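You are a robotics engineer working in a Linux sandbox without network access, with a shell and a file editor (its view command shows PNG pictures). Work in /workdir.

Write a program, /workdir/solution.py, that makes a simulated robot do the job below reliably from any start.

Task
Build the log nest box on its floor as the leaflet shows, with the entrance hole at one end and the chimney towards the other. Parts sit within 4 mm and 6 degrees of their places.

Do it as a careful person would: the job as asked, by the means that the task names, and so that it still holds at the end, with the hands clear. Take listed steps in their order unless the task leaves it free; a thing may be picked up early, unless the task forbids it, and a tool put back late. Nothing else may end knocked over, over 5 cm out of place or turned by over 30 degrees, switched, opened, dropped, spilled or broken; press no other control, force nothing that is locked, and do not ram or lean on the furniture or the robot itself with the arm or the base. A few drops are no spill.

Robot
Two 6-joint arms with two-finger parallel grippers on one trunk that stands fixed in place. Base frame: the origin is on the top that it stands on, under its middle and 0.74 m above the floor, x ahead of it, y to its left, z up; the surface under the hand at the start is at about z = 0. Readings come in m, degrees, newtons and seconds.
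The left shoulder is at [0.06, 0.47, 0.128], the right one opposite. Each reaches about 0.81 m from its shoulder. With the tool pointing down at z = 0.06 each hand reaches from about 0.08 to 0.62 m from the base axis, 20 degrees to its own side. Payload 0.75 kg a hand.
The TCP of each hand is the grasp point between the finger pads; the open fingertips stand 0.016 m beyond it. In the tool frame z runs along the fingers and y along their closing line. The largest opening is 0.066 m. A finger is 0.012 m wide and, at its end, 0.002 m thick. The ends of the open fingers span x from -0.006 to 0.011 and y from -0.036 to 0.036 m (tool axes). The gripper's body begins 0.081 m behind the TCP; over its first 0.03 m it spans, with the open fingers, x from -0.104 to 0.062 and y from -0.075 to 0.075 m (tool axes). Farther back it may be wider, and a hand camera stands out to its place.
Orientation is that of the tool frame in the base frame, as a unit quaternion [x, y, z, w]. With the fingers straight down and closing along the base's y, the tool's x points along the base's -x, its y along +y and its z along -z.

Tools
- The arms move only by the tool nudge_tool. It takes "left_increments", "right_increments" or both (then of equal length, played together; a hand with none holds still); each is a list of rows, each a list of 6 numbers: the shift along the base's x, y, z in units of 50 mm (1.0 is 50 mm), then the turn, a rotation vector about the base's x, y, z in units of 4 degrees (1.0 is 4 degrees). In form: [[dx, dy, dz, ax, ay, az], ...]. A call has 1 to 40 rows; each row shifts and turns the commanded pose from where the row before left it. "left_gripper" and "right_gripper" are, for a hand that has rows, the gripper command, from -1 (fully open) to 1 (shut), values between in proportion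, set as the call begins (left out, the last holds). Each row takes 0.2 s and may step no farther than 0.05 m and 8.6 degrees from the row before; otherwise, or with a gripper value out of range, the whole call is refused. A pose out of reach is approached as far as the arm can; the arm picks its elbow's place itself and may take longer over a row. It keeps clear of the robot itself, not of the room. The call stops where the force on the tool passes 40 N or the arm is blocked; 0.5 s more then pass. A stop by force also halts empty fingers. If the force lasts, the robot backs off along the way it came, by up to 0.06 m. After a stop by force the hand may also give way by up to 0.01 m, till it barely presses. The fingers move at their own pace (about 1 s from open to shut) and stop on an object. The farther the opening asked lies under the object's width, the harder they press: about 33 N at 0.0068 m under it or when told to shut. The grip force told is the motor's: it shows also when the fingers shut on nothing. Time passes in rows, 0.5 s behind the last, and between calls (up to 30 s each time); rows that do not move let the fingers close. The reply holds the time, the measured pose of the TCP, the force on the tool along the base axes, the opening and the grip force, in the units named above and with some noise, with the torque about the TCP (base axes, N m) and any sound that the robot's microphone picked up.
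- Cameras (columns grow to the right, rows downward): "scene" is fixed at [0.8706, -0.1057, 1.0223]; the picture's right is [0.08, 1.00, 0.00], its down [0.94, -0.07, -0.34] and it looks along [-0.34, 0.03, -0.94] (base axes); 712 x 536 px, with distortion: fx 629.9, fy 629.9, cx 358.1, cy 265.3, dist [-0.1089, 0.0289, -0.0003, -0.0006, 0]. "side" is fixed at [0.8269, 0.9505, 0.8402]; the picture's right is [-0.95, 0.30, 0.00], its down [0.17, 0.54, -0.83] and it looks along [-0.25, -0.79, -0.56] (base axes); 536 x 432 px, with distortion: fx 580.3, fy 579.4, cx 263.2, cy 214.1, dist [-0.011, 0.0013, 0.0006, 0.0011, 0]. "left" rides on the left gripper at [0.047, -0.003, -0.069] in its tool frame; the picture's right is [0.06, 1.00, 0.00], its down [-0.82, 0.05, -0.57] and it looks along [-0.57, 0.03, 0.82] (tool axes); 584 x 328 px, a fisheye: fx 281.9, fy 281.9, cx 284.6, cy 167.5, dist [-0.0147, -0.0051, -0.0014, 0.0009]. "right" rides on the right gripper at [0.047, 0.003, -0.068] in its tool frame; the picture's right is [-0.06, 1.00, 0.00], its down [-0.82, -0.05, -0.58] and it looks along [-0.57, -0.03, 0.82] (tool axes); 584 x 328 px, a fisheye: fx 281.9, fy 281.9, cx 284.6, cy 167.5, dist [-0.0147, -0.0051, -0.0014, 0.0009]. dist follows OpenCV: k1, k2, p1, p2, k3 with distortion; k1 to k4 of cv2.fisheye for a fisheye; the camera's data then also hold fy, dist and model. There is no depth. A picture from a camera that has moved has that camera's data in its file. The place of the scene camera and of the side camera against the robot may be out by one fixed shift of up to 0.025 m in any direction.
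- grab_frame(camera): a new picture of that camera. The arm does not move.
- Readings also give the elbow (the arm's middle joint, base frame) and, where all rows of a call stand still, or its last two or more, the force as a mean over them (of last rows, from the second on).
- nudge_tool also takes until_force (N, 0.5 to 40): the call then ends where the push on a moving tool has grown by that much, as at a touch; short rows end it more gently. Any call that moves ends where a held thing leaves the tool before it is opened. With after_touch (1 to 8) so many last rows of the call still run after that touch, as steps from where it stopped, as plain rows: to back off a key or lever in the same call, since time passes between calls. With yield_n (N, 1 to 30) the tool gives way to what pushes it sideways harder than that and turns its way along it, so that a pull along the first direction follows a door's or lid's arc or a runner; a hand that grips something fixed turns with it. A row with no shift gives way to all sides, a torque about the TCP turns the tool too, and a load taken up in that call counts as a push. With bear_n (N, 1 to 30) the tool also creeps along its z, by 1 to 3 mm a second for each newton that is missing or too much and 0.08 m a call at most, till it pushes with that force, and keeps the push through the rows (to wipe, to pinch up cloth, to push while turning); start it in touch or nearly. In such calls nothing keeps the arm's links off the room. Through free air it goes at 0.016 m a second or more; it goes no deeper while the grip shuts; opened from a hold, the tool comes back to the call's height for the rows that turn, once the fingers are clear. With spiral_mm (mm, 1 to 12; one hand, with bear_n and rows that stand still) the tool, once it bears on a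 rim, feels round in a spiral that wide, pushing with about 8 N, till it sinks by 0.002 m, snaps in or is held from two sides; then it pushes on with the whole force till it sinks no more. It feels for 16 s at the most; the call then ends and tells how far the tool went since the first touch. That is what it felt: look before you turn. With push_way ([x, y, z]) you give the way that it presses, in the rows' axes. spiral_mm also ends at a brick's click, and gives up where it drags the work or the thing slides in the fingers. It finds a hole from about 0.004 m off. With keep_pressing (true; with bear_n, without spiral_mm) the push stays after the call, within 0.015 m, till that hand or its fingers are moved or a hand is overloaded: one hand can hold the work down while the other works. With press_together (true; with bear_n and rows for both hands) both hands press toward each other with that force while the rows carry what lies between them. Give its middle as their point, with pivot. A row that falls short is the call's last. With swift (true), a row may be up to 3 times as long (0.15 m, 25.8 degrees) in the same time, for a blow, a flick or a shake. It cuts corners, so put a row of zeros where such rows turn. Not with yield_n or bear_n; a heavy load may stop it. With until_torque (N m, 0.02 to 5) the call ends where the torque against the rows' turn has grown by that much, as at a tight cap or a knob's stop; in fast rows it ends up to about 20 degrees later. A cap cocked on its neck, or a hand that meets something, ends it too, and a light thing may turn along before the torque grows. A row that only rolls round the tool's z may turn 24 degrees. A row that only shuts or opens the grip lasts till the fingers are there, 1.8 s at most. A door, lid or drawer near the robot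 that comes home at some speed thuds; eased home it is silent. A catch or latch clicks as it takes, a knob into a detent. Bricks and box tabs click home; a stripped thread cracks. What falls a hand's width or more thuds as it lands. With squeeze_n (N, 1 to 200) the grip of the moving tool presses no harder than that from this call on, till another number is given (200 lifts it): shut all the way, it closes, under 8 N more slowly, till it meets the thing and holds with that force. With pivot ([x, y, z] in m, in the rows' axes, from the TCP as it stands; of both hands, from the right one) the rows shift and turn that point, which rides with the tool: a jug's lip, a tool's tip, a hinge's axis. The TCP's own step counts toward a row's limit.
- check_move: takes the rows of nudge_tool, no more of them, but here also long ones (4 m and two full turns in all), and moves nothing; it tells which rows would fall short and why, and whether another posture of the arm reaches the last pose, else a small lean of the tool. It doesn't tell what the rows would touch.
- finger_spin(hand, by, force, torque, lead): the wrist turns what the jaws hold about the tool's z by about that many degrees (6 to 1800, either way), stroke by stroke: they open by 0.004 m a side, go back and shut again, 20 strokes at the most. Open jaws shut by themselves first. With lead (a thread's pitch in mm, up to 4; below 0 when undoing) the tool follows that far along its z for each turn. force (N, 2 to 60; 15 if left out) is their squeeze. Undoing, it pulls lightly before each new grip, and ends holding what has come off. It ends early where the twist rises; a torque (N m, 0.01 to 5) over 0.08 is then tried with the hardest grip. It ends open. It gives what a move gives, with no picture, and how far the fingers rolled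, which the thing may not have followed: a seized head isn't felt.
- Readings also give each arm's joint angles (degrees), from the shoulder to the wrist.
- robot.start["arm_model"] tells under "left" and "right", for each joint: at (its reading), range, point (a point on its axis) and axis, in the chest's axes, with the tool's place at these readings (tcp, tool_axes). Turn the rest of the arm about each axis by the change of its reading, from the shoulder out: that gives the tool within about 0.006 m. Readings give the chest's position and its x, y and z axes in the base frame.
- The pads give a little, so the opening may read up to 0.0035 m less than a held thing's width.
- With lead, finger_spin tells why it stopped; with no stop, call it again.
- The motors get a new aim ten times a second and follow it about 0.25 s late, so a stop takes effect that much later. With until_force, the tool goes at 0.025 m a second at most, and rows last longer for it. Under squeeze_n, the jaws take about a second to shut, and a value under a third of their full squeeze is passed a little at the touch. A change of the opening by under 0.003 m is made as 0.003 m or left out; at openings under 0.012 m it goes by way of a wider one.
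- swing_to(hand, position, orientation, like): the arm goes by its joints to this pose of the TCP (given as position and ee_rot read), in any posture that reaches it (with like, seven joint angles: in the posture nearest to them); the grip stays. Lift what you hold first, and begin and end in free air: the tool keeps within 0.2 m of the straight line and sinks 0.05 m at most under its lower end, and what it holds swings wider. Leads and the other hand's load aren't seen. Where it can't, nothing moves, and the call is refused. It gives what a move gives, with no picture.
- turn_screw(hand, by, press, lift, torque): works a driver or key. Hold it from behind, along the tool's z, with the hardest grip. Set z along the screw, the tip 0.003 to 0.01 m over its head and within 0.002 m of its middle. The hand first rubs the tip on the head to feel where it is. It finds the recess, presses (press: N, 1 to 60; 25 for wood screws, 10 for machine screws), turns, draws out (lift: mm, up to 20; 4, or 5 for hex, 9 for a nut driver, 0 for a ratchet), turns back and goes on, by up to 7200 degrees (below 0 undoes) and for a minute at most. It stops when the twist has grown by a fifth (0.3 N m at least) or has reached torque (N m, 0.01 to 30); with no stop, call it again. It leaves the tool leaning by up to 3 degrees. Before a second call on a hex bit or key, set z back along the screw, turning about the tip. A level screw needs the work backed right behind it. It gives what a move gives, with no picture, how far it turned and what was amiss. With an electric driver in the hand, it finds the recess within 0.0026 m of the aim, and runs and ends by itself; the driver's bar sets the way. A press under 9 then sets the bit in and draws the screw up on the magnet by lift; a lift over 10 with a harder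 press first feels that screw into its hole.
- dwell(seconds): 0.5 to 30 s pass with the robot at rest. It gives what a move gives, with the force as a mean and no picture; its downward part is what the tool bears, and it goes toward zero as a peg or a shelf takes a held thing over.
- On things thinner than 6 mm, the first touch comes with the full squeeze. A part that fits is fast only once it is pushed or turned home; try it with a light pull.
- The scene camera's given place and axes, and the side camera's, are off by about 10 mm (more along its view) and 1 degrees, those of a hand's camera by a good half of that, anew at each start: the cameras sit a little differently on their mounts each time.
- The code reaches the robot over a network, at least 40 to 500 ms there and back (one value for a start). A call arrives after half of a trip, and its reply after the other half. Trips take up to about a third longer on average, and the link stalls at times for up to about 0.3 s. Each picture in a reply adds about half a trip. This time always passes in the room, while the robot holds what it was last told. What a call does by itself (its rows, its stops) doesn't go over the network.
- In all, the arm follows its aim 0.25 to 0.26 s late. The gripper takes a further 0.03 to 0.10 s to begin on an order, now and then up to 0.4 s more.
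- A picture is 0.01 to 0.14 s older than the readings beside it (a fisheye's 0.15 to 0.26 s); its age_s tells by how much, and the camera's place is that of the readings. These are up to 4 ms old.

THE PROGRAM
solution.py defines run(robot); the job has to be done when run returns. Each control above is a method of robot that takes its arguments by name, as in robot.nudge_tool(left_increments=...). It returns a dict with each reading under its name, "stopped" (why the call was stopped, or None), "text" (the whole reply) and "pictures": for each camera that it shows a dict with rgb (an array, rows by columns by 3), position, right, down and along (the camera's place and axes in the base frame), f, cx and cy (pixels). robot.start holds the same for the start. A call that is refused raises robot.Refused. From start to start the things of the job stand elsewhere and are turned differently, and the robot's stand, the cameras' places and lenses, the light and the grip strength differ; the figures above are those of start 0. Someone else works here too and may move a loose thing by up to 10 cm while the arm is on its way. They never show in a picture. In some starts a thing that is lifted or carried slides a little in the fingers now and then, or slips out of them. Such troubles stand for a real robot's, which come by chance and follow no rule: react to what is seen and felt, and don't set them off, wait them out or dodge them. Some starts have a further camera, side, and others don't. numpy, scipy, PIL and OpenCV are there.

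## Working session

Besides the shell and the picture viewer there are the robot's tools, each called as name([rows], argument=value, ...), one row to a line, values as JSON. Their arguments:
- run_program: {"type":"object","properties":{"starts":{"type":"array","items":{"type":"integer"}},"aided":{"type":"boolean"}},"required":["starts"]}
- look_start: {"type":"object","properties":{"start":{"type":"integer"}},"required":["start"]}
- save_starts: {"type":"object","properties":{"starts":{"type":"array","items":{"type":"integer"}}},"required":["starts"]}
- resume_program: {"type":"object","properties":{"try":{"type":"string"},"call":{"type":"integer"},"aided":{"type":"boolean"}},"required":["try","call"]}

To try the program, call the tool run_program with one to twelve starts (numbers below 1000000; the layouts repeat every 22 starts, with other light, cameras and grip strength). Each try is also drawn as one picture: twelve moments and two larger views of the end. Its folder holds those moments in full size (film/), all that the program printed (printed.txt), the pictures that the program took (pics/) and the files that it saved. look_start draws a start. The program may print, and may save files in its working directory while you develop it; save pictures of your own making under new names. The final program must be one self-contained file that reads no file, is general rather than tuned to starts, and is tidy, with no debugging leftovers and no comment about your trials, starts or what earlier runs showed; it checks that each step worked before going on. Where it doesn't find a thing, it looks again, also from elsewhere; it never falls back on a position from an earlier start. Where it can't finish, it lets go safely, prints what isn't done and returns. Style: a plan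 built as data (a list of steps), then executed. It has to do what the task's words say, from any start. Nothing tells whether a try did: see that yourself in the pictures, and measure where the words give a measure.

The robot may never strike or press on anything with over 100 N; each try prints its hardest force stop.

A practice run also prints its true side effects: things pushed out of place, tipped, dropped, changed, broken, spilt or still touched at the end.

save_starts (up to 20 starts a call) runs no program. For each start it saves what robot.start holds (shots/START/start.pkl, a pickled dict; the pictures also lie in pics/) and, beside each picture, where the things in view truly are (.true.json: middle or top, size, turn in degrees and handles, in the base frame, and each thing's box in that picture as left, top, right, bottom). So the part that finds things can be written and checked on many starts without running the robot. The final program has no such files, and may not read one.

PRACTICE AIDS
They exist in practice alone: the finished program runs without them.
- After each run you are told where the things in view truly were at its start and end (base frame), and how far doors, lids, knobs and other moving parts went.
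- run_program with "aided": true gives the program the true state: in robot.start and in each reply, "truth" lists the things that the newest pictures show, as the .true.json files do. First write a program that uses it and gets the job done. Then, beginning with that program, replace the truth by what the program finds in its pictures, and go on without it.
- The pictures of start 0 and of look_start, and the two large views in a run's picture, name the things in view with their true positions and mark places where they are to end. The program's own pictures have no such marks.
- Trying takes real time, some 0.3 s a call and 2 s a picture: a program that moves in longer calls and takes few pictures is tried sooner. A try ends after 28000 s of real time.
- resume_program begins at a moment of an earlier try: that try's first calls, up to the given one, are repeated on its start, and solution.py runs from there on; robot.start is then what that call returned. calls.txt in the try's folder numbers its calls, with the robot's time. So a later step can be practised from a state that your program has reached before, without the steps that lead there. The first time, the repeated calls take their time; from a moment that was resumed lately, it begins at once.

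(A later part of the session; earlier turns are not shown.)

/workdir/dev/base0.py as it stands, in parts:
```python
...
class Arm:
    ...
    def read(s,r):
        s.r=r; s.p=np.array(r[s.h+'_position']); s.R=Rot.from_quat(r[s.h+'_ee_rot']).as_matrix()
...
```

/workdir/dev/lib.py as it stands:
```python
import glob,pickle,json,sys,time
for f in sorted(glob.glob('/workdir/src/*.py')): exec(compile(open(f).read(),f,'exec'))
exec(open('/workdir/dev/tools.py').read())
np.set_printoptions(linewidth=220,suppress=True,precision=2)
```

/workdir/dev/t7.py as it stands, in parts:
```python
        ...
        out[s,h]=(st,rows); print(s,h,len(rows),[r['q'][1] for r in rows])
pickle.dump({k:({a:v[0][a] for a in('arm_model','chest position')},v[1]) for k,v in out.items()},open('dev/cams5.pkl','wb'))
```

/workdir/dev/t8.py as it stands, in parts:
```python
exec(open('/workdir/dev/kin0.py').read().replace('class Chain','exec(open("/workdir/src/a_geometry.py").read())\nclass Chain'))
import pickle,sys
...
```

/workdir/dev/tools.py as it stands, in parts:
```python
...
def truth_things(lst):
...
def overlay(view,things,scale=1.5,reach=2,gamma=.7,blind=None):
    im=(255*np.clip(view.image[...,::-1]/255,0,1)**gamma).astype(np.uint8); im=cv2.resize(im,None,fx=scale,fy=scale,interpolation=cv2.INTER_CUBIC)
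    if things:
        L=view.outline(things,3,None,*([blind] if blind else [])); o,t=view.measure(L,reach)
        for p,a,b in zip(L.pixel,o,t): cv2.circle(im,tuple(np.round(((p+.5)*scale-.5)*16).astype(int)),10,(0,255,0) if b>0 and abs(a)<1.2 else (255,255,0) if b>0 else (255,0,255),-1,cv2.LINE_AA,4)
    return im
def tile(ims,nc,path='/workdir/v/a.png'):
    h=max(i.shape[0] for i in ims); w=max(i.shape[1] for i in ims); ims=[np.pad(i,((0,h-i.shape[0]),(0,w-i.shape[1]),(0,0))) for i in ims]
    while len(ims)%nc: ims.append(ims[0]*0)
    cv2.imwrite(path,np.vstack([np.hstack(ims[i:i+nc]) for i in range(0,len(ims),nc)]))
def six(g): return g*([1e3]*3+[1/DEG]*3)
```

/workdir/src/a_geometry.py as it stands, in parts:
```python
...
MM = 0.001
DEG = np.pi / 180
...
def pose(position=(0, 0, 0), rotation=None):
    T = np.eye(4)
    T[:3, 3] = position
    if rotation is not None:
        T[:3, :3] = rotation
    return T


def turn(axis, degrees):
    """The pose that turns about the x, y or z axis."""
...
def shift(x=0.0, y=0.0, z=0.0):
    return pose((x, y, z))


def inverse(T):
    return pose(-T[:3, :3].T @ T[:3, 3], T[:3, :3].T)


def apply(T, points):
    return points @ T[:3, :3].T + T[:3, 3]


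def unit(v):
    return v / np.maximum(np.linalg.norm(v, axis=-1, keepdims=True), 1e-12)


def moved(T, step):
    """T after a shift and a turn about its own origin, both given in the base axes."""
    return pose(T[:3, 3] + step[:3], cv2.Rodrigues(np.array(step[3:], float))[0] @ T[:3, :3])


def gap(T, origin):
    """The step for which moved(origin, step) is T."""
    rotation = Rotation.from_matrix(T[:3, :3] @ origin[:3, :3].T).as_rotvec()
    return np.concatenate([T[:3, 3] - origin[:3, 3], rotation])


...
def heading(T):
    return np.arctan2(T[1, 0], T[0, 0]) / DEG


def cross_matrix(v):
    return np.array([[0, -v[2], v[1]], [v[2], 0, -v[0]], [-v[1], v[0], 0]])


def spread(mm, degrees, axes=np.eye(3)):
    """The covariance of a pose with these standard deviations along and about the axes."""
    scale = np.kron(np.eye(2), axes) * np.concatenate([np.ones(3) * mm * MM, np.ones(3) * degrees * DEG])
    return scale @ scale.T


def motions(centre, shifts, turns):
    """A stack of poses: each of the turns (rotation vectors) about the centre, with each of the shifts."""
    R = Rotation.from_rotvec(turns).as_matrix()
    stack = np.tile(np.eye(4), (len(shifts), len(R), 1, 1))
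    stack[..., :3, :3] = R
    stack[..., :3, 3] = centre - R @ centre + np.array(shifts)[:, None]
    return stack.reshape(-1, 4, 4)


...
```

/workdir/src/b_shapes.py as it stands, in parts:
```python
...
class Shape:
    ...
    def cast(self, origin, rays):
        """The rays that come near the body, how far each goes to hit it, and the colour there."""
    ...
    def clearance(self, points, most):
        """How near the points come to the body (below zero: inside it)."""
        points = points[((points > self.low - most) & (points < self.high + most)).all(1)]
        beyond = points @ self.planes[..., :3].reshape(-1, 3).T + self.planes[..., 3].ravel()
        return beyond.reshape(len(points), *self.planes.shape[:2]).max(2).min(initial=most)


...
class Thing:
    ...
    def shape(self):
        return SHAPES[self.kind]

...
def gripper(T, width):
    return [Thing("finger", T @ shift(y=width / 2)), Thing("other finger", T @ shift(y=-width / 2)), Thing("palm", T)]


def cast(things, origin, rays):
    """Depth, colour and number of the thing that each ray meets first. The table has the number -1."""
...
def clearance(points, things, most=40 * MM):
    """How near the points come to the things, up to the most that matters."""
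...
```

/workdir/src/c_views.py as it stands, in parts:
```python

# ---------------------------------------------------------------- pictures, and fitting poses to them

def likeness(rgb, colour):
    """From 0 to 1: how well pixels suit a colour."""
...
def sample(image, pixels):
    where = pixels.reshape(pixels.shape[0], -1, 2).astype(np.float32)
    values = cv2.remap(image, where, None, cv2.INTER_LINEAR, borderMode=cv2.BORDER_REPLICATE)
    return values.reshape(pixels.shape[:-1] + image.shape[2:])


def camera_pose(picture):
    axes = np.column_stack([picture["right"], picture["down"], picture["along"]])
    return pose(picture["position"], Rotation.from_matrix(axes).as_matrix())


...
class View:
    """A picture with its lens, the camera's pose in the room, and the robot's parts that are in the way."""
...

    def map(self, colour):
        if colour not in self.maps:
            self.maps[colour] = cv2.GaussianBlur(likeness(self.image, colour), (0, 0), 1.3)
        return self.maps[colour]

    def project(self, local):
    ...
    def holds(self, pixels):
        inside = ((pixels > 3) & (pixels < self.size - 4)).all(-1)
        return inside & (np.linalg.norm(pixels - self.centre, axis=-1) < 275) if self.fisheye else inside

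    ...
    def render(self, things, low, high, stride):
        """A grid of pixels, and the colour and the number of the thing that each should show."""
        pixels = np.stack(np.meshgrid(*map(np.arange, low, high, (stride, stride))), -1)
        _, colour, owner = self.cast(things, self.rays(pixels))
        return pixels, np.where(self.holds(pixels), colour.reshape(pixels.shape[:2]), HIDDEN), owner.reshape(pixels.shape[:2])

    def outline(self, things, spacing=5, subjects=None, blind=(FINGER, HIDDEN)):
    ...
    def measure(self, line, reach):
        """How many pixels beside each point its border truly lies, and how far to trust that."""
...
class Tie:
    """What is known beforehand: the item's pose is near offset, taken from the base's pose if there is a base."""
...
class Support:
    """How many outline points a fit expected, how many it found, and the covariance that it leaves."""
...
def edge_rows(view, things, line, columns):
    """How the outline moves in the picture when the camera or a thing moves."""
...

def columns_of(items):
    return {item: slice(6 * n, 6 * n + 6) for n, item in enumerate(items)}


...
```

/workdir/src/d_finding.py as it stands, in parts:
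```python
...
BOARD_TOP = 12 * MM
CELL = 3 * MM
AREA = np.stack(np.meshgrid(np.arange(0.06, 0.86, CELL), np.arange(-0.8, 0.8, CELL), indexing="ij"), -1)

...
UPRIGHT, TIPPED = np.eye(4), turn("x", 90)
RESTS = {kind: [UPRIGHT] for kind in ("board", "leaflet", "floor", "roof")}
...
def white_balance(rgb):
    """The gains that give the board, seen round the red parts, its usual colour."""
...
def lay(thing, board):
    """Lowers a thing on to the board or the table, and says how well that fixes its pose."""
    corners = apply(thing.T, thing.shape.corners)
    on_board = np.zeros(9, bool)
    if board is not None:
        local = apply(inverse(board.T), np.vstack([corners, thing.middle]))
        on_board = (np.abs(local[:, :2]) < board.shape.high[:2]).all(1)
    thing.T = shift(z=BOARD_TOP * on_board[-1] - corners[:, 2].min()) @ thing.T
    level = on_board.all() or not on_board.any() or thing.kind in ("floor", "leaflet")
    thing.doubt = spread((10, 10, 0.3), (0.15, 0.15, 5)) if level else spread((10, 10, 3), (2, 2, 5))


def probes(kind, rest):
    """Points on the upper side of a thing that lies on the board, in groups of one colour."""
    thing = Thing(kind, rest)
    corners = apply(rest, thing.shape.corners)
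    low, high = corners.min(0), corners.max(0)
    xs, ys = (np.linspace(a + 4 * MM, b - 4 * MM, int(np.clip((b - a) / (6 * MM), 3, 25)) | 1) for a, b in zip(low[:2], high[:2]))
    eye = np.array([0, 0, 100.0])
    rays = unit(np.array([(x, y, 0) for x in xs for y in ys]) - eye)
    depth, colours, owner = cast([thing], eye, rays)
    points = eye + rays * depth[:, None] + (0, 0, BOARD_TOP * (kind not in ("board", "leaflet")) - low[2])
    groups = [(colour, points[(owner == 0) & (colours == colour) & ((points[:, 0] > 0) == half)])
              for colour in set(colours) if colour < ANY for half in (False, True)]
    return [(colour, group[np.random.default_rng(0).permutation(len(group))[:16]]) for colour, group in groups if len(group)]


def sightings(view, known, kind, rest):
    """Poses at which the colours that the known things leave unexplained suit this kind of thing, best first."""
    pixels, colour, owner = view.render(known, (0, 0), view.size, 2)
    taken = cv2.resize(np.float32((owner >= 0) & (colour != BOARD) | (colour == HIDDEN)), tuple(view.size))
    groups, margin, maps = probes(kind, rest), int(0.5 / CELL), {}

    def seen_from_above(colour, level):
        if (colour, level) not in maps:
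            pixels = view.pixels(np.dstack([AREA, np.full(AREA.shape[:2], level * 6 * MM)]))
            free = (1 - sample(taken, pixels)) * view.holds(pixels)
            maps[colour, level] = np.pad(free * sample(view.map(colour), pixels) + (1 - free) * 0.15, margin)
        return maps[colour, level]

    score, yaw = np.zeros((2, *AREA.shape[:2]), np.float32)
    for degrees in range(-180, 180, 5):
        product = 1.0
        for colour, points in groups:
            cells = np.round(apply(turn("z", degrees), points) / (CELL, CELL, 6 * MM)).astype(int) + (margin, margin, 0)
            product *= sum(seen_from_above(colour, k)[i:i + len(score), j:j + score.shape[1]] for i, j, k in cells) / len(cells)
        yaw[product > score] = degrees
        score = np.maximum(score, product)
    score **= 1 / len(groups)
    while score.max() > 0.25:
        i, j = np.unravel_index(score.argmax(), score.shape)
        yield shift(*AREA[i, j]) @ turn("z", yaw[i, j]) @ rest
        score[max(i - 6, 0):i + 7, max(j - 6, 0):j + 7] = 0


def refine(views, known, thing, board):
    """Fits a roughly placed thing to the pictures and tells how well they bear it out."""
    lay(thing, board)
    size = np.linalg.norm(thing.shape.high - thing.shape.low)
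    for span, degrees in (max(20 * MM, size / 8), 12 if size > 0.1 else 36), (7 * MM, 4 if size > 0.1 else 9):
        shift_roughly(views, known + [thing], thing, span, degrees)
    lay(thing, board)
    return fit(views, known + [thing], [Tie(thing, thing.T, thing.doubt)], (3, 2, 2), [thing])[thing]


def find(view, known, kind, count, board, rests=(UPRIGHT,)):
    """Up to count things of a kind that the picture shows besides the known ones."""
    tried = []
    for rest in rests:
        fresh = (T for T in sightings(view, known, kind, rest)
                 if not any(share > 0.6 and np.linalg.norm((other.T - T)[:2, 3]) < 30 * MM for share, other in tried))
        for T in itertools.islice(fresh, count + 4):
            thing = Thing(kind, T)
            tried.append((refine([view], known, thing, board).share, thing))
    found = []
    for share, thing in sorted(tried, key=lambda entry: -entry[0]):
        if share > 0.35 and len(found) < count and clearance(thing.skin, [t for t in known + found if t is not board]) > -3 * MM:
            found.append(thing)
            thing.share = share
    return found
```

View /workdir/v/a.png

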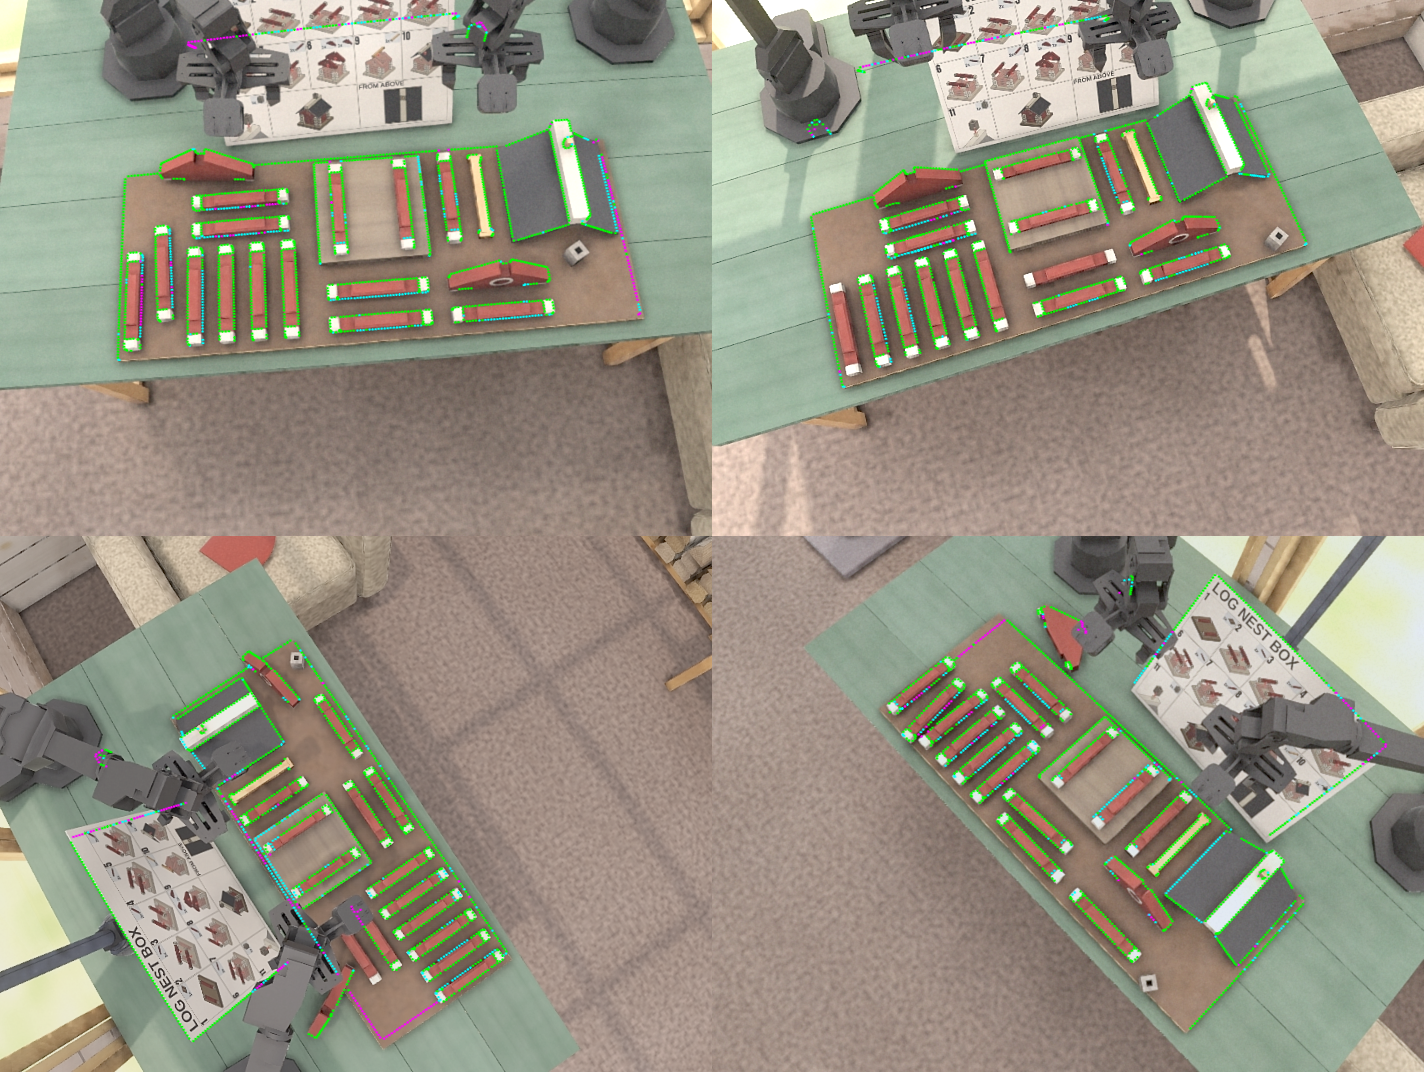

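```bash
cd /workdir; python3 - <<'E'
s=open('src/a_geometry.py').read()
a=s.index('def motions(')
s=s[:a]+'''def carried(lever):
    """Turns a small step of a body about one point into its step about the point that lies a lever away."""
    A = np.eye(6)
    A[:3, 3:] = -cross_matrix(lever)
    return A


def motions(centre, steps):
    """A stack of poses, one for each step about the centre."""
    stack = np.tile(np.eye(4), (len(steps), 1, 1))
    stack[:, :3, :3] = Rotation.from_rotvec(steps[:, 3:]).as_matrix()
    stack[:, :3, 3] = centre - stack[:, :3, :3] @ centre + steps[:, :3]
    return stack
'''
open('src/a_geometry.py','w').write(s)

s=open('src/c_views.py').read()
s=s.replace('''    def map(self, colour):
        if colour not in self.maps:
            self.maps[colour] = cv2.GaussianBlur(likeness(self.image, colour), (0, 0), 1.3)
        return self.maps[colour]
''','''    def map(self, colour, blur=1.2):
        if (colour, blur) not in self.maps:
            self.maps[colour, blur] = cv2.GaussianBlur(likeness(self.image, colour), (0, 0), blur)
        return self.maps[colour, blur]
''')
a=s.index('def columns_of(')
s=s[:a]+'''def solve(J, offset, trust, prior, wanted, reach):
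    """The step that suits most of the measured offsets, its covariance, and which offsets it suits."""
    step = np.zeros(J.shape[1])
    for tolerance in reach, reach / 2, max(reach / 4, 0.5), max(reach / 4, 0.5):
        weighted = J.T * (trust / (1 + ((offset - J @ step) / tolerance) ** 2))
        doubt = np.linalg.inv(weighted @ J + prior.T @ prior)
        step = doubt @ (weighted @ offset + prior.T @ wanted)
    return step, doubt, (trust > 0) & (np.abs(offset - J @ step) < 1.2)


def fit(views, things, ties, reaches, subjects=None):
    """Moves the tied cameras and things until their outlines lie on the borders in the pictures."""
    columns = {tie.item: slice(6 * n, 6 * n + 6) for n, tie in enumerate(ties)}
    for reach in reaches:
        lines = [view.outline(things, 5 if reach < 6 else 8, subjects) for view in views]
        offset, trust = map(np.concatenate, zip(*(view.measure(line, reach) for view, line in zip(views, lines))))
        J = np.vstack([edge_rows(view, things, line, columns) for view, line in zip(views, lines)])
        prior, wanted = map(np.concatenate, zip(*(tie.rows(columns) for tie in ties)))
        step, doubt, found = solve(J, offset, trust, prior, wanted, reach)
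        for item, column in columns.items():
            item.T = moved(item.T, step[column])
    owner = np.concatenate([line.owner for line in lines])
    source = np.repeat(np.arange(len(views)), [len(line.owner) for line in lines])
    return {item: Support(int((numbers == n).sum()), int(found[numbers == n].sum()), doubt[columns[item], columns[item]])
            for group, numbers in ((things, owner), (views, source)) for n, item in enumerate(group) if item in columns}


def best_motion(views, lines, colours, stack, blur):
    """The motion of the outlines after which the colours suit their own sides best and the opposite ones least."""
    score = np.zeros(len(stack))
    for view, line in zip(views, lines):
        line = line.keep(np.isin(line.before, colours) | np.isin(line.after, colours))
        line = line.keep(slice(None, None, 1 + len(line.pixel) // 150))
        pixels = view.pixels(line.point @ stack[:, :3, :3].transpose(0, 2, 1) + stack[:, None, :3, 3])
        for colour in colours:
            inward = (1 + blur) * line.normal * (1.0 * (line.after == colour) - (line.before == colour))[:, None]
            own = inward.any(1)
            if own.any():
                inside, outside = (sample(view.map(colour, blur), pixels[:, own] + k * inward[own]) for k in (1, -1))
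                score += (inside - outside).sum(1)
    return stack[score.argmax()]


def search(views, things, item, doubt, count):
    """Tries poses that the doubt allows for a camera or a thing, ever nearer to the best one so far."""
    random = np.random.default_rng(0)
    for scale, blur, number in (1.3, 3, count), (0.45, 2, count // 4), (0.15, 1.2, count // 4):
        steps = random.normal(size=(number, 6)) @ np.linalg.cholesky(doubt).T * scale
        steps[0] = 0
        stack = motions(item.T[:3, 3], steps)
        if item in views:
            item.T = inverse(best_motion([item], [item.outline(things, 9)], [RED, PINE, SLATE], stack, blur)) @ item.T
        else:
            colours = [colour for colour in set(item.shape.colours) if colour < ANY]
            item.T = best_motion(views, [view.outline(things, 5, [item]) for view in views], colours, stack, blur) @ item.T


def find_mount(shots, mount):
    """The camera's pose on its hand, from the fingers' outlines in pictures with known openings."""
    hand, views = shift(z=1), [view for view, _ in shots]

    def outlines(camera):
        for view, width in shots:
            view.T = camera
            yield view.outline(gripper(hand, width), 8, blind=(HIDDEN,))

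    shifts = np.array(list(itertools.product(*[np.arange(-16, 17, 2) * MM] * 3, [0], [0], [0])))
    camera = inverse(best_motion(views, list(outlines(hand @ mount)), [FINGER], motions(np.zeros(3), shifts), 2)) @ hand @ mount
    prior = np.linalg.inv(np.linalg.cholesky(spread(8, 0.7)))
    for reach in 6, 4, 3, 2, 2:
        lines = list(outlines(camera))
        offset, trust = map(np.concatenate, zip(*(view.measure(line, reach) for view, line in zip(views, lines))))
        J = np.vstack([edge_rows(view, [], line, {view: slice(6)}) for view, line in zip(views, lines)])
        camera = moved(camera, solve(J, offset, trust, prior, prior @ gap(hand @ mount, camera), reach)[0])
    return inverse(hand) @ camera
'''
open('src/c_views.py','w').write(s)

s=open('src/d_finding.py').read()
a=s.index('def refine(')
s=s[:a]+'''def refine(views, known, thing, board):
    """Fits a roughly placed thing to the pictures and tells how well they bear it out."""
    lay(thing, board)
    size = np.linalg.norm(thing.shape.high - thing.shape.low)
    mm = max(7, size / MM / 20)
    search(views, known + [thing], thing, spread((mm, mm, 0.01), (0.01, 0.01, 4 if size > 0.1 else 20)), 1200)
    lay(thing, board)
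    return fit(views, known + [thing], [Tie(thing, thing.T, thing.doubt)], (3, 2, 2), [thing])[thing]


def find(view, known, kind, count, board, rests=(UPRIGHT,)):
    """Up to count things of a kind that the picture shows besides the known ones."""
    tried, found = [], []
    for rest in rests:
        own = []
        for score, T in sightings(view, known, kind, rest):
            if len(own) == count + 4:
                break
            if all(np.linalg.norm((other.T - T)[:2, 3]) > 30 * MM for share, _, other in own if share > 0.5):
                thing = Thing(kind, T)
                own.append((refine([view], known, thing, board).share, score, thing))
        tried += own
    for share, score, thing in sorted(tried, key=lambda entry: -entry[0] * entry[1]):
        others = [other for other in known + found if other is not board]
        if share > 0.35 and len(found) < count and clearance(0.8 * thing.skin + 0.2 * thing.middle, others) > -MM:
            found.append(thing)
    return found


def agreement(views, things, thing, colour):
    """How well the pixels where a thing should show a colour suit that colour."""
    values = [np.full(20, 0.3)]
    for view in views:
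        box = view.pixels(apply(thing.T, thing.shape.corners))
        low, high = np.maximum(box.min(0), 0), np.minimum(box.max(0), view.size)
        if (high - low > 2).all():
            pixels, colours, owner = view.render(things, low, high, 1.5)
            values.append(sample(view.map(colour), pixels)[(colours == colour) & (owner == things.index(thing))])
    return np.concatenate(values).mean()
'''
s=s.replace('''        yield shift(*AREA[i, j]) @ turn("z", yaw[i, j]) @ rest''','''        yield score[i, j], shift(*AREA[i, j]) @ turn("z", yaw[i, j]) @ rest''')
s=s.replace('''    thing.T = shift(z=BOARD_TOP * on_board[-1] - corners[:, 2].min()) @ thing.T
    level = on_board.all() or not on_board.any() or thing.kind in ("floor", "leaflet")
    thing.doubt = spread((10, 10, 0.3), (0.15, 0.15, 5)) if level else spread((10, 10, 3), (2, 2, 5))
''','''    thing.T = shift(z=BOARD_TOP * on_board[-1] + FEET.get(thing.kind, 0) - corners[:, 2].min()) @ thing.T
    level = on_board.all() or not on_board.any() or thing.kind in ("floor", "leaflet")
    thing.doubt = spread((10, 10, 0.3), (0.15, 0.15, 5)) if level else spread((10, 10, 3), (2, 2, 5))
''')
s=s.replace('''CELL = 3 * MM
''','''FEET = {"log": 0.8 * MM, "ridge pole": 0.4 * MM}
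CELL = 3 * MM
''')
open('src/d_finding.py','w').write(s)
E
cat > src/e_arm.py <<'E'


# ---------------------------------------------------------------- an arm: where it truly is, and how to get it elsewhere

class Trouble(Exception):
    """Something did not go as meant."""


PINCH = np.array([2.9, 0, 10]) * MM
FULL_WIDTH = 66 * MM
SHOULDER = np.eye(6)[1]

# What separates the true pose from the readings: the joints' zeros, their give under the arm's weight,
# the places of the base and of the tool, and a rest that holds only near the present posture.
ZEROS, GIVE, BASE, TOOL, REST = (slice(n, n + 6) for n in range(0, 30, 6))
ERRORS = np.repeat([2.2 * DEG, 2.2 * DEG, 0.3 * DEG, 0.6 * DEG, 20 * MM, 0.7 * DEG, MM, 0.5 * DEG, 1.2 * MM, 0.3 * DEG], 3)


def tool_pose(x, y, z, yaw=0, lean=0):
    return shift(x, y, z) @ turn("z", yaw) @ turn("y", 180 - lean)


class Arm:
    def __init__(self, robot, side):
        self.robot, self.side = robot, side
        start = robot.start
        model = start["arm_model"][side]
        points = np.vstack([np.array(model["point"])[[1, 3, 5]], model["tcp"]])
        self.shoulder = points[0] + start["chest position"]
        self.lengths = np.linalg.norm(np.diff(points, axis=0), axis=1)
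        self.q = self.aim = self.inverse_kinematics(self.read_pose(start))
        self.width = start[f"{side}_width"]
        limits = np.delete(np.array(model["range"]).T - start[f"{side}_joint angles"], 2, axis=1) * DEG + self.q
        self.low, self.high = limits[0] + 5 * DEG, limits[1] - 5 * DEG
        self.low[[2, 4]] = 20 * DEG, 14 * DEG
        self.mount = self.read_mount = inverse(self.read_pose(start)) @ camera_pose(start["pictures"][side])
        self.error, self.doubt = np.zeros(len(ERRORS)), np.diag(ERRORS ** 2)
        # Each joint stops short of its aim by its play, and sags from it.
        self.sag, self.play = np.array([[0, 0.3, 1.5, 0, -0.9, 0], [0.25, 0.75, 0.55, 0.15, 0.25, 0.28]]) * DEG
        self.drag_doubt = np.array([np.diag([0.5 * DEG, 0.25 * play]) ** 2 for play in self.play])
        self.load = self.grip = None

    def read_pose(self, reading):
        return pose(reading[f"{self.side}_position"], Rotation.from_quat(reading[f"{self.side}_ee_rot"]).as_matrix())

    def frames(self, q):
        frame, frames = pose(self.shoulder), []
        for axis, angle, length in zip("zyyzyz", q / DEG, (0, 0, self.lengths[0], self.lengths[1], 0, self.lengths[2])):
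            frame = frame @ shift(z=length) @ turn(axis, angle)
            frames.append(frame)
        return frames

    def inverse_kinematics(self, T):
        upper, fore, tool = self.lengths
        wrist = T[:3, 3] - tool * T[:3, 2] - self.shoulder
        span = np.linalg.norm(wrist)
        if not 0.1 < span < upper + fore:
            return None
        waist, slope = np.arctan2(wrist[1], wrist[0]), np.arctan2(np.hypot(*wrist[:2]), wrist[2])
        first = slope - np.arccos((upper ** 2 + span ** 2 - fore ** 2) / (2 * upper * span))
        second = slope + np.arccos((fore ** 2 + span ** 2 - upper ** 2) / (2 * fore * span))
        M = turn("y", -second / DEG) @ turn("z", -waist / DEG) @ T
        return np.array([waist, first, second - first, np.arctan2(M[1, 2], M[0, 2]),
                         np.arccos(np.clip(M[2, 2], -1, 1)), np.arctan2(M[2, 1], -M[2, 0])])

    def jacobian(self, q, point):
        frames = self.frames(q + self.bend(q, self.error))
        axes = np.array([frame[:3, k] for frame, k in zip(frames, (2, 1, 1, 2, 1, 2))])
        return np.hstack([np.cross(axes, point - self.error[BASE][:3] - np.array(frames)[:, :3, 3]), axes]).T

    @staticmethod
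    def bend(q, error):
        """How far the joints truly stand from their readings."""
        (s, s3, s4), (c, c3, c4) = (f([q[1] + q[2], q[3], q[4]]) for f in (np.sin, np.cos))
        elbow = 3.7 * s + 0.8 * (s * c4 + c * c3 * s4)
        weight = [0, 6 * np.sin(q[1]) + elbow - 6, elbow - 3, -0.8 * s * s3 * s4, 0.8 * (c * s4 + s * c3 * c4), 0]
        return error[ZEROS] + error[GIVE] * weight

    def tool(self, q=None, error=None):
        """Where the tool truly is at these readings."""
        q, error = self.q if q is None else q, self.error if error is None else error
        chain = self.frames(q + self.bend(q, error))[-1]
        return moved(moved(np.eye(4), error[BASE]) @ chain @ moved(np.eye(4), error[TOOL]), error[REST])

    def joints_for(self, T):
        """The readings at which the tool truly has this pose, or None if it is out of reach."""
        base, tool = (inverse(moved(np.eye(4), self.error[part])) for part in (BASE, TOOL))
        true = self.inverse_kinematics(base @ moved(T, -self.error[REST]) @ tool)
        if true is None:
            return None
        return true - self.bend(true - self.bend(true, self.error), self.error)

    def strain(self, q):
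        """How awkward a posture is; infinite beyond the joints' limits."""
        if q is None or (q < self.low).any() or (q > self.high).any():
            return np.inf
        return (np.maximum(0, 1 - np.minimum(q - self.low, self.high - q) / (20 * DEG)) ** 2).sum() + 0.05 * (q[3:] ** 2) @ (1, 0, 1)

    def body(self, q=None, width=None):
        """The fingers, the palm and the two links."""
        q = self.q if q is None else q
        links = [Thing("link", moved(np.eye(4), self.error[BASE]) @ frame) for frame in self.frames(q + self.bend(q, self.error))[1:3]]
        return gripper(self.tool(q), self.width if width is None else width) + links

    def raised(self, q, height):
        """The posture in which the shoulder alone has lifted the tool by that height."""
        lever = self.tool(q)[:3, 3] - self.shoulder - self.error[BASE][:3]
        radius = lever[0] * np.cos(q[0]) + lever[1] * np.sin(q[0])
        rise = np.arcsin(np.clip((lever[2] + height) / np.hypot(radius, lever[2]), -1, 0.9)) - np.arctan2(lever[2], radius)
        return q - SHOULDER * rise

    # -- learning from the hand's camera

    def camera(self):
        """The camera's expected pose, and how that depends on the errors."""
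        T = self.tool() @ self.mount
        steps = np.eye(len(ERRORS)) * 1e-5
        return T, np.array([gap(self.tool(error=self.error + step) @ self.mount, T) for step in steps]).T / 1e-5

    def camera_doubt(self):
        H = self.camera()[1]
        return H @ self.doubt @ H.T

    def learn(self, seen, doubt_left):
        """Takes in where a fit has put the camera."""
        for _ in range(3):
            T, H = self.camera()
            before = H @ self.doubt @ H.T
            gain = self.doubt @ H.T @ np.linalg.inv(before)
            self.error = self.error + gain @ gap(seen, T)
        left = np.linalg.inv(np.linalg.inv(doubt_left + spread(0.2, 0.05)) + 1e-3 * np.linalg.inv(before))
        self.doubt = self.doubt - gain @ (before - left) @ gain.T

    def forget(self, share):
        """Lets that share of what is known about the rest lapse."""
        keep = np.ones(len(ERRORS))
        keep[REST] = 1 - share
        self.error = self.error * keep
        self.doubt = self.doubt * np.outer(keep, keep) + np.diag((1 - keep ** 2) * ERRORS ** 2)

    def note(self, T):
        """Takes in a new reading of the tool's pose."""
        q = self.inverse_kinematics(T)
        if q is not None:
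            self.forget(1 - np.exp(-np.linalg.norm(q - self.q) / (60 * DEG) - 0.01))
            self.q = q
        if self.load:
            self.load.T = self.tool() @ self.grip

    # -- moving

    def send(self, rows, **options):
        reply = self.robot.nudge_tool(**{f"{self.side}_increments": np.round(rows, 6).tolist()}, **options)
        self.note(self.read_pose(reply))
        self.width = reply[f"{self.side}_width"]
        if reply["stopped"]:
            self.aim = self.q - self.sag
            self.drag_doubt[:, 0, 0] += (2 * DEG) ** 2
            raise Trouble(f"the {self.side} arm was stopped: {reply['stopped']}")

    def rows_to(self, aim, pace):
        """Rows that take the joints to a new aim, easing in and out."""
        for count in itertools.count(2):
            speed = np.minimum(1, np.minimum(np.arange(count) + 0.6, count - 0.6 - np.arange(count)) / 2.5)
            path = [self.frames(self.aim + share * (aim - self.aim))[-1] for share in np.cumsum([0, *speed]) / speed.sum()]
            steps = np.array([gap(after, before) for before, after in zip(path, path[1:])])
            if (np.linalg.norm(steps.reshape(-1, 2, 3), axis=2) < pace * np.array([45 * MM, 8.2 * DEG])).all():
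                self.aim = aim
                return list(steps / np.repeat([50 * MM, 4 * DEG], 3))

    def move(self, *goals, pace=1.0, touching=False, opening=None):
        """Takes the readings through these postures, allowing for sag and play. Idle joints rest in the middle of their play."""
        options = {} if opening is None else {f"{self.side}_gripper": 1 - 2 * opening / FULL_WIDTH}
        start, way, rows = self.q, np.zeros(6), []
        for before, goal in zip((start,) + goals, goals):
            way = np.where(np.abs(goal - before) > 0.02 * DEG, np.sign(goal - before), way)
            rows += self.rows_to(goal - self.sag + way * self.play, pace) + [np.zeros(6)]
        for first in range(0, len(rows), 40):
            self.send(rows[first:first + 40], **options)
        self.drag_doubt[:, 0, 0] += (0.03 * DEG) ** 2 + min(0.02 * np.linalg.norm(goals[-1] - start), 0.4 * DEG) ** 2
        for joint in () if touching else np.flatnonzero(way):
            H, doubt = np.array([1, -way[joint]]), self.drag_doubt[joint]
            gain = doubt @ H / (H @ doubt @ H + (0.06 * DEG) ** 2)
            sag, play = gain * (self.q - goals[-1])[joint]
            self.sag[joint] += sag
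            self.play[joint] = np.clip(self.play[joint] + play, 0.05 * DEG, 1.3 * DEG)
            self.drag_doubt[joint] = doubt - np.outer(gain, H @ doubt)

    def set_opening(self, opening, **options):
        self.send([np.zeros(6)], **{f"{self.side}_gripper": 1 - 2 * opening / FULL_WIDTH}, **options)

    def fewest_moves(self, T, point, tolerance):
        """A posture near enough to a pose, at a point, for which as few joints as may be have to move besides the shoulder."""
        exact = self.joints_for(T)
        if exact is None:
            raise Trouble(f"the {self.side} arm cannot reach that far")
        J = self.jacobian(exact, point) / tolerance[:, None]
        scatter = (np.linalg.norm(J, axis=0) * (0.04 * DEG + 0.15 * self.play)) ** 2
        options = []
        for free in map(np.array, itertools.product((False, True), (True,), *[(False, True)] * 4)):
            off = (self.q - exact) * ~free
            off[free] = -np.linalg.lstsq(J[:, free], J @ off, rcond=None)[0]
            options.append((((J @ off) ** 2).sum() + scatter @ free, np.where(free, exact + off, self.q)))
        return min(options, key=lambda option: option[0])[1]

    def poise(self, T, point, tolerance, height):
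        """Brings the tool to that height from where the shoulder alone can lower it to a pose. Tells whether it had to move."""
        for attempt in range(4):
            goal = self.fewest_moves(T, point, tolerance)
            above = self.raised(goal, height)
            if abs(above[1] - self.q[1]) < 0.35 * DEG:
                above[1] = self.q[1]
            if np.abs(above - self.q).max() < 0.02 * DEG:
                break
            self.move(above, pace=0.4)
        return attempt > 0
E
python3 - <<'E'
import pickle
st=pickle.load(open('/workdir/shots/0/start.pkl','rb')); print(st['arm_model']['right']); print(st.keys())
E
cat > dev/u2.py <<'E'
exec(open('/workdir/dev/lib.py').read())
class R: pass
def detect(v):
    known=[]; board=None
    for kind,n in (('board',1),('leaflet',1),('floor',1),('roof',1),('log',12),('plain gable',2),('ridge pole',1),('chimney',1)):
        t=time.time(); f=find(v,known,kind,n,board,RESTS[kind] if 'gable' in kind else (UPRIGHT,)); known+=f
        if kind=='board' and f: board=f[0]
        if kind=='log':
            T0=v.T; fit([v],known,[Tie(v,v.T,spread(20,1.2))]+[Tie(t,t.T,t.doubt) for t in known],(6,4,3,2,2)); print(six(gap(v.T,T0)),end='')
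        print(kind[:6],len(f),end=' | ')
    print()
    return known
ims=[]
for s in map(int,sys.argv[1:]):
    st=pickle.load(open(f'shots/{s}/start.pkl','rb')); p=st['pictures']['scene']; b=white_balance(p['rgb']); v=View(p,b); print(s,b,end=' ')
    r=R(); r.start=st; v.screens=Arm(r,'left').body()+Arm(r,'right').body()
    th=detect(v); im=overlay(v,th,1.); px,c,o=v.render([],(0,0),v.size,1); im[c>=FINGER]=im[c>=FINGER]; im[(c==HIDDEN)|(c==FINGER),0]=160; ims.append(im)
tile(ims,2)
E
python3 dev/u2.py 0 2 3 20
```

```text
{'at': [39.16, 1.33, 0.0, 88.63, 0.12, 91.16, 38.8], 'range': [[-175.0, 175.0], [-104.0, 70.0], [0.0, 0.0], [2.0, 178.0], [-175.0, 175.0], [-105.0, 126.0], [-175.0, 175.0]], 'point': [[0.06, -0.47, -0.048], [0.06, -0.47, 0.0], [0.06, -0.47, 0.0], [0.1116, -0.428, 0.2986], [0.2666, -0.3017, 0.2987], [0.3442, -0.2385, 0.2988], [0.3425, -0.2396, 0.194]], 'axis': [[0.0, 0.0, 1.0], [-0.6315, 0.7754, 0.0], [0.0, 0.0, 0.0], [-0.6315, 0.7754, 0.0], [0.7754, 0.6315, 0.0007], [-0.6315, 0.7753, 0.0021], [-0.0164, -0.0106, -0.9998]], 'slides': [False, False, False, False, False, False, False], 'tcp': [0.341, -0.2407, 0.0991], 'tool_axes': [[-0.9999, -0.0055, 0.0157], [-0.0056, 0.9999, -0.0106], [-0.0157, -0.0106, -0.9998]]}
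dict_keys(['stopped', 'text', 'time', 'left_position', 'left_ee_rot', 'left_contact_force', 'left_wrist_torque', 'left_width', 'left_grip_force', 'left_joint angles', 'left_elbow', 'right_position', 'right_ee_rot', 'right_contact_force', 'right_wrist_torque', 'right_width', 'right_grip_force', 'right_joint angles', 'right_elbow', 'chest position', 'chest axes', 'pictures', 'arm_model'])
0 [1.18 1.1  1.03] board 1 | leafle 1 | floor 1 | roof 1 | [-15.86  22.95  -1.44  -1.21  -0.76   0.26]log 12 | plain  2 | ridge  1 | chimne 1 | 
2 [1.31 1.26 1.2 ] board 1 | leafle 1 | floor 1 | roof 1 | [-13.52  -0.92   2.99   0.05  -0.74  -0.  ]log 12 | plain  2 | ridge  1 | chimne 1 | 
3 [0.9  0.9  0.89] board 1 | leafle 1 | floor 1 | roof 1 | [-11.   -14.56 -24.06   0.75  -0.62   0.07]log 12 | plain  2 | ridge  1 | chimne 1 | 
20 [0.85 0.89 0.94] board 1 | leafle 1 | floor 1 | roof 1 | [  3.21  -8.92 -12.99   0.3    0.37  -0.03]log 11 | plain  2 | ridge  1 | chimne 1 | 
```

View /workdir/v/a.png

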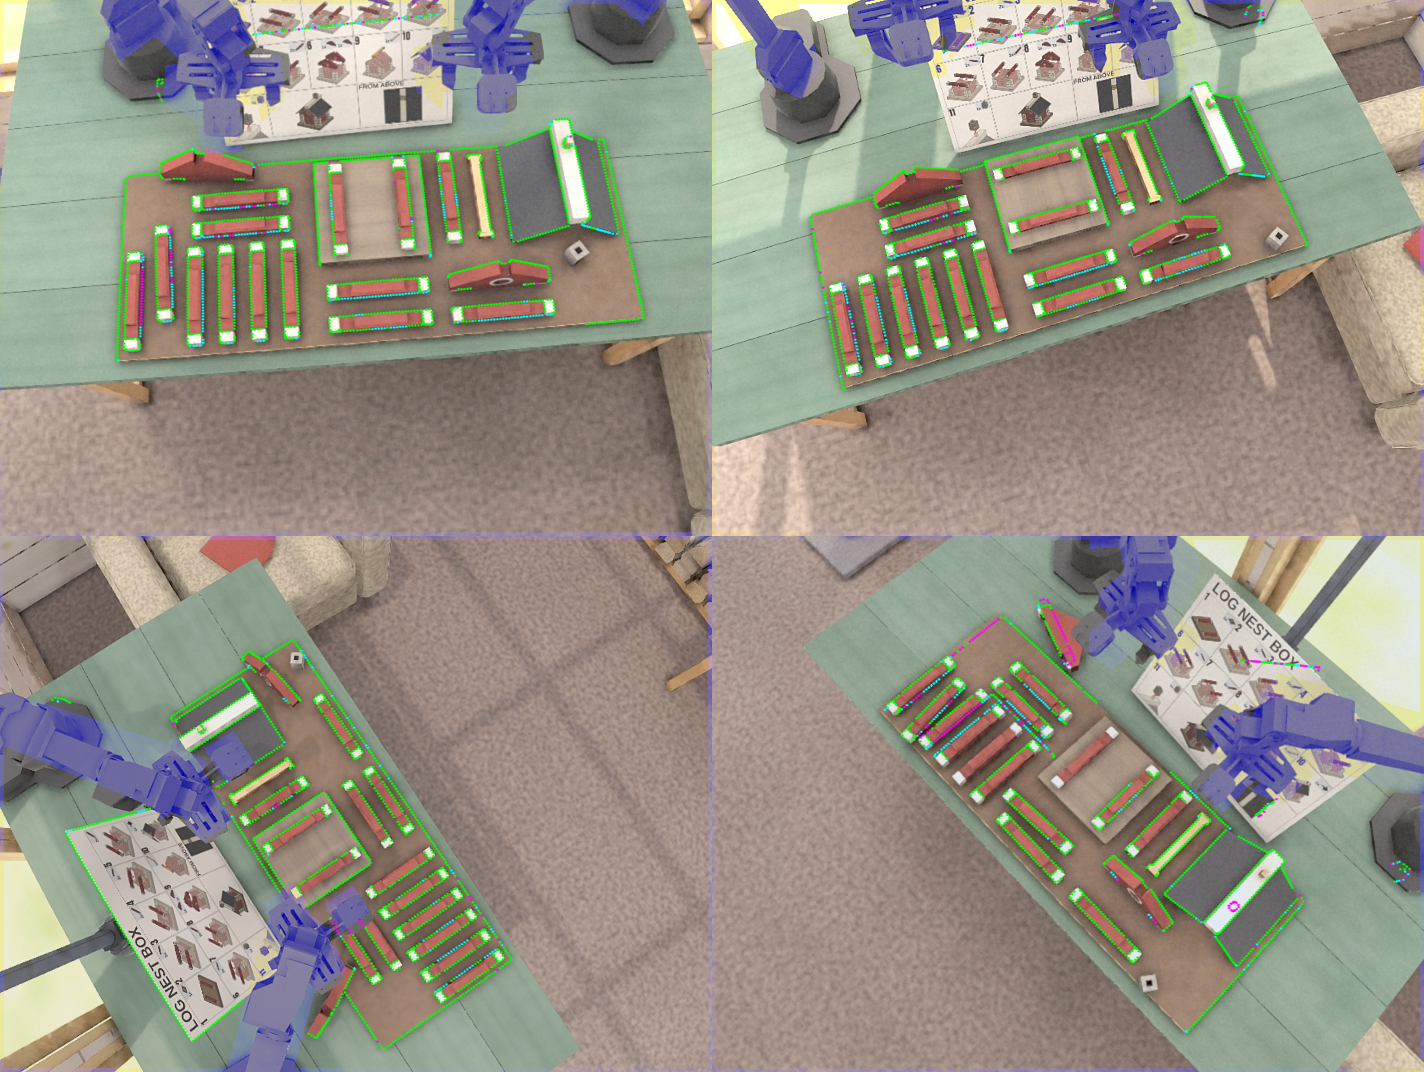

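```bash
cd /workdir; python3 - <<'E'
s=open('src/d_finding.py').read()
a=s.index('def probes('); b=s.index('def refine(')
s=s[:a]+'''def probes(kind, rest):
    """Groups of points on a lying thing that show one colour, and groups beside it that lack its main colour."""
    thing = Thing(kind, rest)
    corners = apply(rest, thing.shape.corners)
    low, high = corners.min(0), corners.max(0)
    xs, ys = (np.linspace(a + 4 * MM, b - 4 * MM, int(np.clip((b - a) / (6 * MM), 3, 25)) | 1) for a, b in zip(low[:2], high[:2]))
    eye = np.array([0, 0, 100.0])
    rays = unit(np.array([(x, y, 0) for x in xs for y in ys]) - eye)
    depth, colours, owner = cast([thing], eye, rays)
    points = (eye + rays * depth[:, None] + (0, 0, BOARD_TOP * (kind not in ("board", "leaflet")) - low[2]))[owner == 0]
    colours = colours[owner == 0]
    groups = [(colour, True, points[(colours == colour) & ((points[:, 0] > 0) == half)])
              for colour in set(colours) if colour < ANY for half in (False, True)]
    for outward in np.vstack([np.eye(3)[:2], -np.eye(3)[:2]]):
        rim = points[points @ outward > (points @ outward).max() - MM]
        groups.append((np.bincount(colours[colours < ANY]).argmax(), False, rim + outward * (12 * MM + (high - low).max() / 60)))
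    return [(colour, shows, np.random.default_rng(0).permutation(group)[:16 if shows else 6])
            for colour, shows, group in groups if len(group)]


def sightings(view, known, kind, rest):
    """Poses at which the colours that the known things leave unexplained suit this kind of thing, best first."""
    _, colour, owner = view.render(known, (0, 0), view.size, 2)
    taken = cv2.resize(np.float32((owner >= 0) & (colour != BOARD) | np.isin(colour, (FINGER, HIDDEN))), tuple(view.size))
    groups, margin, maps = probes(kind, rest), int(0.55 / CELL), {}

    def seen_from_above(colour, level):
        if (colour, level) not in maps:
            pixels = view.pixels(np.dstack([AREA, np.full(AREA.shape[:2], level * 6 * MM)]))
            free = (1 - sample(taken, pixels)) * view.holds(pixels)
            maps[colour, level] = np.pad(free * sample(view.map(colour), pixels) + (1 - free) * 0.2, margin, constant_values=0.2)
        return maps[colour, level]

    score, yaw = np.zeros((2, *AREA.shape[:2]), np.float32)
    for degrees in range(-30, 31, 3) if kind == "leaflet" else range(-180, 180, 5):
        product = 1.0
        for colour, shows, points in groups:
            cells = np.round(apply(turn("z", degrees), points) / (CELL, CELL, 6 * MM)).astype(int) + (margin, margin, 0)
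            mean = sum(seen_from_above(colour, k)[i:i + len(score), j:j + score.shape[1]] for i, j, k in cells) / len(cells)
            product *= mean if shows else 1 - 0.7 * mean
        yaw[product > score] = degrees
        score = np.maximum(score, product)
    score **= 1 / (len(groups) - 4)
    while score.max() > 0.2:
        i, j = np.unravel_index(score.argmax(), score.shape)
        yield score[i, j], shift(*AREA[i, j]) @ turn("z", yaw[i, j]) @ rest
        score[max(i - 6, 0):i + 7, max(j - 6, 0):j + 7] = 0


'''+s[b:]
s=s.replace('''    size = np.linalg.norm(thing.shape.high - thing.shape.low)
    mm = max(7, size / MM / 20)
    search(views, known + [thing], thing, spread((mm, mm, 0.01), (0.01, 0.01, 4 if size > 0.1 else 20)), 1200)
''','''    degrees = 0.7 / np.linalg.norm(thing.shape.high - thing.shape.low)
    search(views, known + [thing], thing, spread((6, 6, 0.01), (0.01, 0.01, degrees)), 1200)
''')
s=s.replace('''            found.append(thing)
    return found''','''            found.append(thing)
            thing.info = (round(share, 2), round(float(score), 2))
    return found''')
open('src/d_finding.py','w').write(s)
E
cat > dev/u2.py <<'E'
exec(open('/workdir/dev/lib.py').read())
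class R: pass
def detect(v):
    known=[]; board=None
    for kind,n in (('board',1),('floor',1),('roof',1),('log',12),('leaflet',1),('plain gable',2),('ridge pole',1),('chimney',1)):
        f=find(v,known,kind,n,board,RESTS[kind] if 'gable' in kind else (UPRIGHT,)); known+=f
        if kind=='board' and f: board=f[0]
        if kind=='log': fit([v],known,[Tie(v,v.T,spread(20,1.2))]+[Tie(t,t.T,t.doubt) for t in known],(6,4,3,2,2))
    return known
ims=[]
for s in map(int,sys.argv[1:]):
    st=pickle.load(open(f'shots/{s}/start.pkl','rb')); p=st['pictures']['scene']; b=white_balance(p['rgb']); v=View(p,b)
    r=R(); r.start=st; v.screens=Arm(r,'left').body()+Arm(r,'right').body()
    th=detect(v); ims.append(overlay(v,th,1.))
    tr=truth_things(json.load(open(f'shots/{s}/pics/000_scene.true.json'))['things'])
    A=[];B=[]
    for t in tr:
        c=[x for x in th if x.kind[-3:]==t.kind[-3:]]; 
        if c:
            x=min(c,key=lambda x:np.linalg.norm(x.middle-t.middle))
            if np.linalg.norm(x.middle-t.middle)<.06 and t.kind!='log': A.append(x.middle-t.middle)
    d=np.median(A,0)
    for t in tr:
        c=[x for x in th if x.kind[-3:]==t.kind[-3:]]; e=min([np.linalg.norm(x.middle-t.middle-d) for x in c],default=1)
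        if e>.014: B.append((t.kind,int(e*1e3)))
    g=lambda k:' '.join('%s(%d,%d,%d)%s'%(k[:4],*((x.T[:2,3]-d[:2])*1e3),heading(x.T),x.info) for x in th if x.kind==k)
    print(s,len(th),B,g('leaflet'),g('roof'),g('chimney'),'min',min((x.info[1],x.kind) for x in th if x.kind!='leaflet'))
tile(ims[:4],2)
E
(python3 dev/u2.py $(seq 0 10) > /tmp/a & python3 dev/u2.py $(seq 11 21) >/tmp/b; wait; cat /tmp/a /tmp/b)
```

```text
0 20 [] leaf(243,-63,3)(0.38, 0.44) roof(427,260,-179)(0.8, 0.77) chim(160,-437,-105)(0.56, 0.63) min (0.48, 'ridge pole')
1 20 [] leaf(278,-86,4)(0.76, 0.39) roof(427,260,-179)(0.82, 0.78) chim(358,772,129)(0.44, 0.64) min (0.41, 'ridge pole')
2 19 [] leaf(271,3,-1)(0.88, 0.38) roof(427,261,-179)(0.9, 0.74)  min (0.52, 'ridge pole')
3 20 [] leaf(264,-34,-1)(0.53, 0.46) roof(426,263,-179)(0.74, 0.69) chim(155,504,-33)(0.5, 0.67) min (0.46, 'log')
4 20 [] leaf(295,-138,-3)(0.75, 0.4) roof(435,259,179)(0.93, 0.6) chim(170,351,-119)(0.4, 0.62) min (0.39, 'ridge pole')
5 20 [('ridge pole', 614)] leaf(283,-53,4)(0.43, 0.5) roof(427,260,-179)(0.89, 0.79) chim(616,325,-19)(0.68, 0.58) min (0.39, 'ridge pole')
6 20 [] leaf(267,48,0)(0.72, 0.44) roof(421,253,-179)(0.92, 0.59) chim(106,604,-161)(0.5, 0.63) min (0.44, 'ridge pole')
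7 20 [('log', 25)] leaf(233,28,15)(0.75, 0.39) roof(431,262,179)(0.57, 0.71) chim(164,499,-10)(0.4, 0.57) min (0.52, 'ridge pole')
8 20 [] leaf(278,-77,1)(0.57, 0.47) roof(432,263,0)(0.89, 0.44) chim(271,229,101)(0.7, 0.68) min (0.44, 'board')
9 20 [] leaf(324,-20,-17)(0.44, 0.44) roof(424,259,-178)(0.86, 0.71) chim(73,-457,84)(0.4, 0.64) min (0.45, 'ridge pole')
10 19 []  roof(426,259,179)(0.72, 0.78) chim(126,532,83)(0.44, 0.6) min (0.47, 'plain gable')
11 20 [('ridge pole', 449)] leaf(267,-21,-2)(0.67, 0.39) roof(426,261,-179)(0.94, 0.65) chim(57,469,-80)(0.38, 0.65) min (0.37, 'ridge pole')
12 19 []  roof(440,254,171)(0.87, 0.64) chim(658,249,-4)(0.63, 0.61) min (0.47, 'ridge pole')
13 20 [] leaf(267,-63,-7)(0.53, 0.46) roof(428,261,-179)(0.89, 0.73) chim(661,285,173)(0.89, 0.61) min (0.39, 'ridge pole')
14 20 [('ridge pole', 619)] leaf(251,-17,0)(0.81, 0.51) roof(422,258,-178)(0.95, 0.68) chim(69,374,27)(0.44, 0.62) min (0.37, 'ridge pole')
15 20 [('log', 15)] leaf(299,-13,-16)(0.37, 0.42) roof(423,263,-178)(0.81, 0.66) chim(76,-453,-68)(0.6, 0.6) min (0.42, 'ridge pole')
16 20 [('plain gable', 519)] leaf(281,-130,-27)(0.39, 0.38) roof(419,213,179)(0.93, 0.73) chim(69,-377,-40)(0.45, 0.58) min (0.39, 'plain gable')
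17 20 [] leaf(282,-10,2)(0.94, 0.39) roof(421,261,-178)(0.94, 0.72) chim(113,386,-156)(0.5, 0.55) min (0.43, 'ridge pole')
18 20 [('ridge pole', 281)] leaf(261,-34,-1)(0.78, 0.53) roof(432,260,179)(0.94, 0.63) chim(105,343,-54)(0.62, 0.63) min (0.38, 'ridge pole')
19 19 []  roof(427,260,-179)(0.91, 0.66) chim(156,-391,-176)(0.6, 0.57) min (0.44, 'ridge pole')
20 20 [('plain gable', 27)] leaf(261,-52,-6)(0.9, 0.39) roof(430,260,0)(0.76, 0.63) chim(151,506,-6)(0.78, 0.61) min (0.49, 'ridge pole')
21 20 [] leaf(198,0,24)(0.5, 0.4) roof(428,261,179)(0.86, 0.68) chim(220,129,-144)(0.7, 0.6) min (0.49, 'ridge pole')
```

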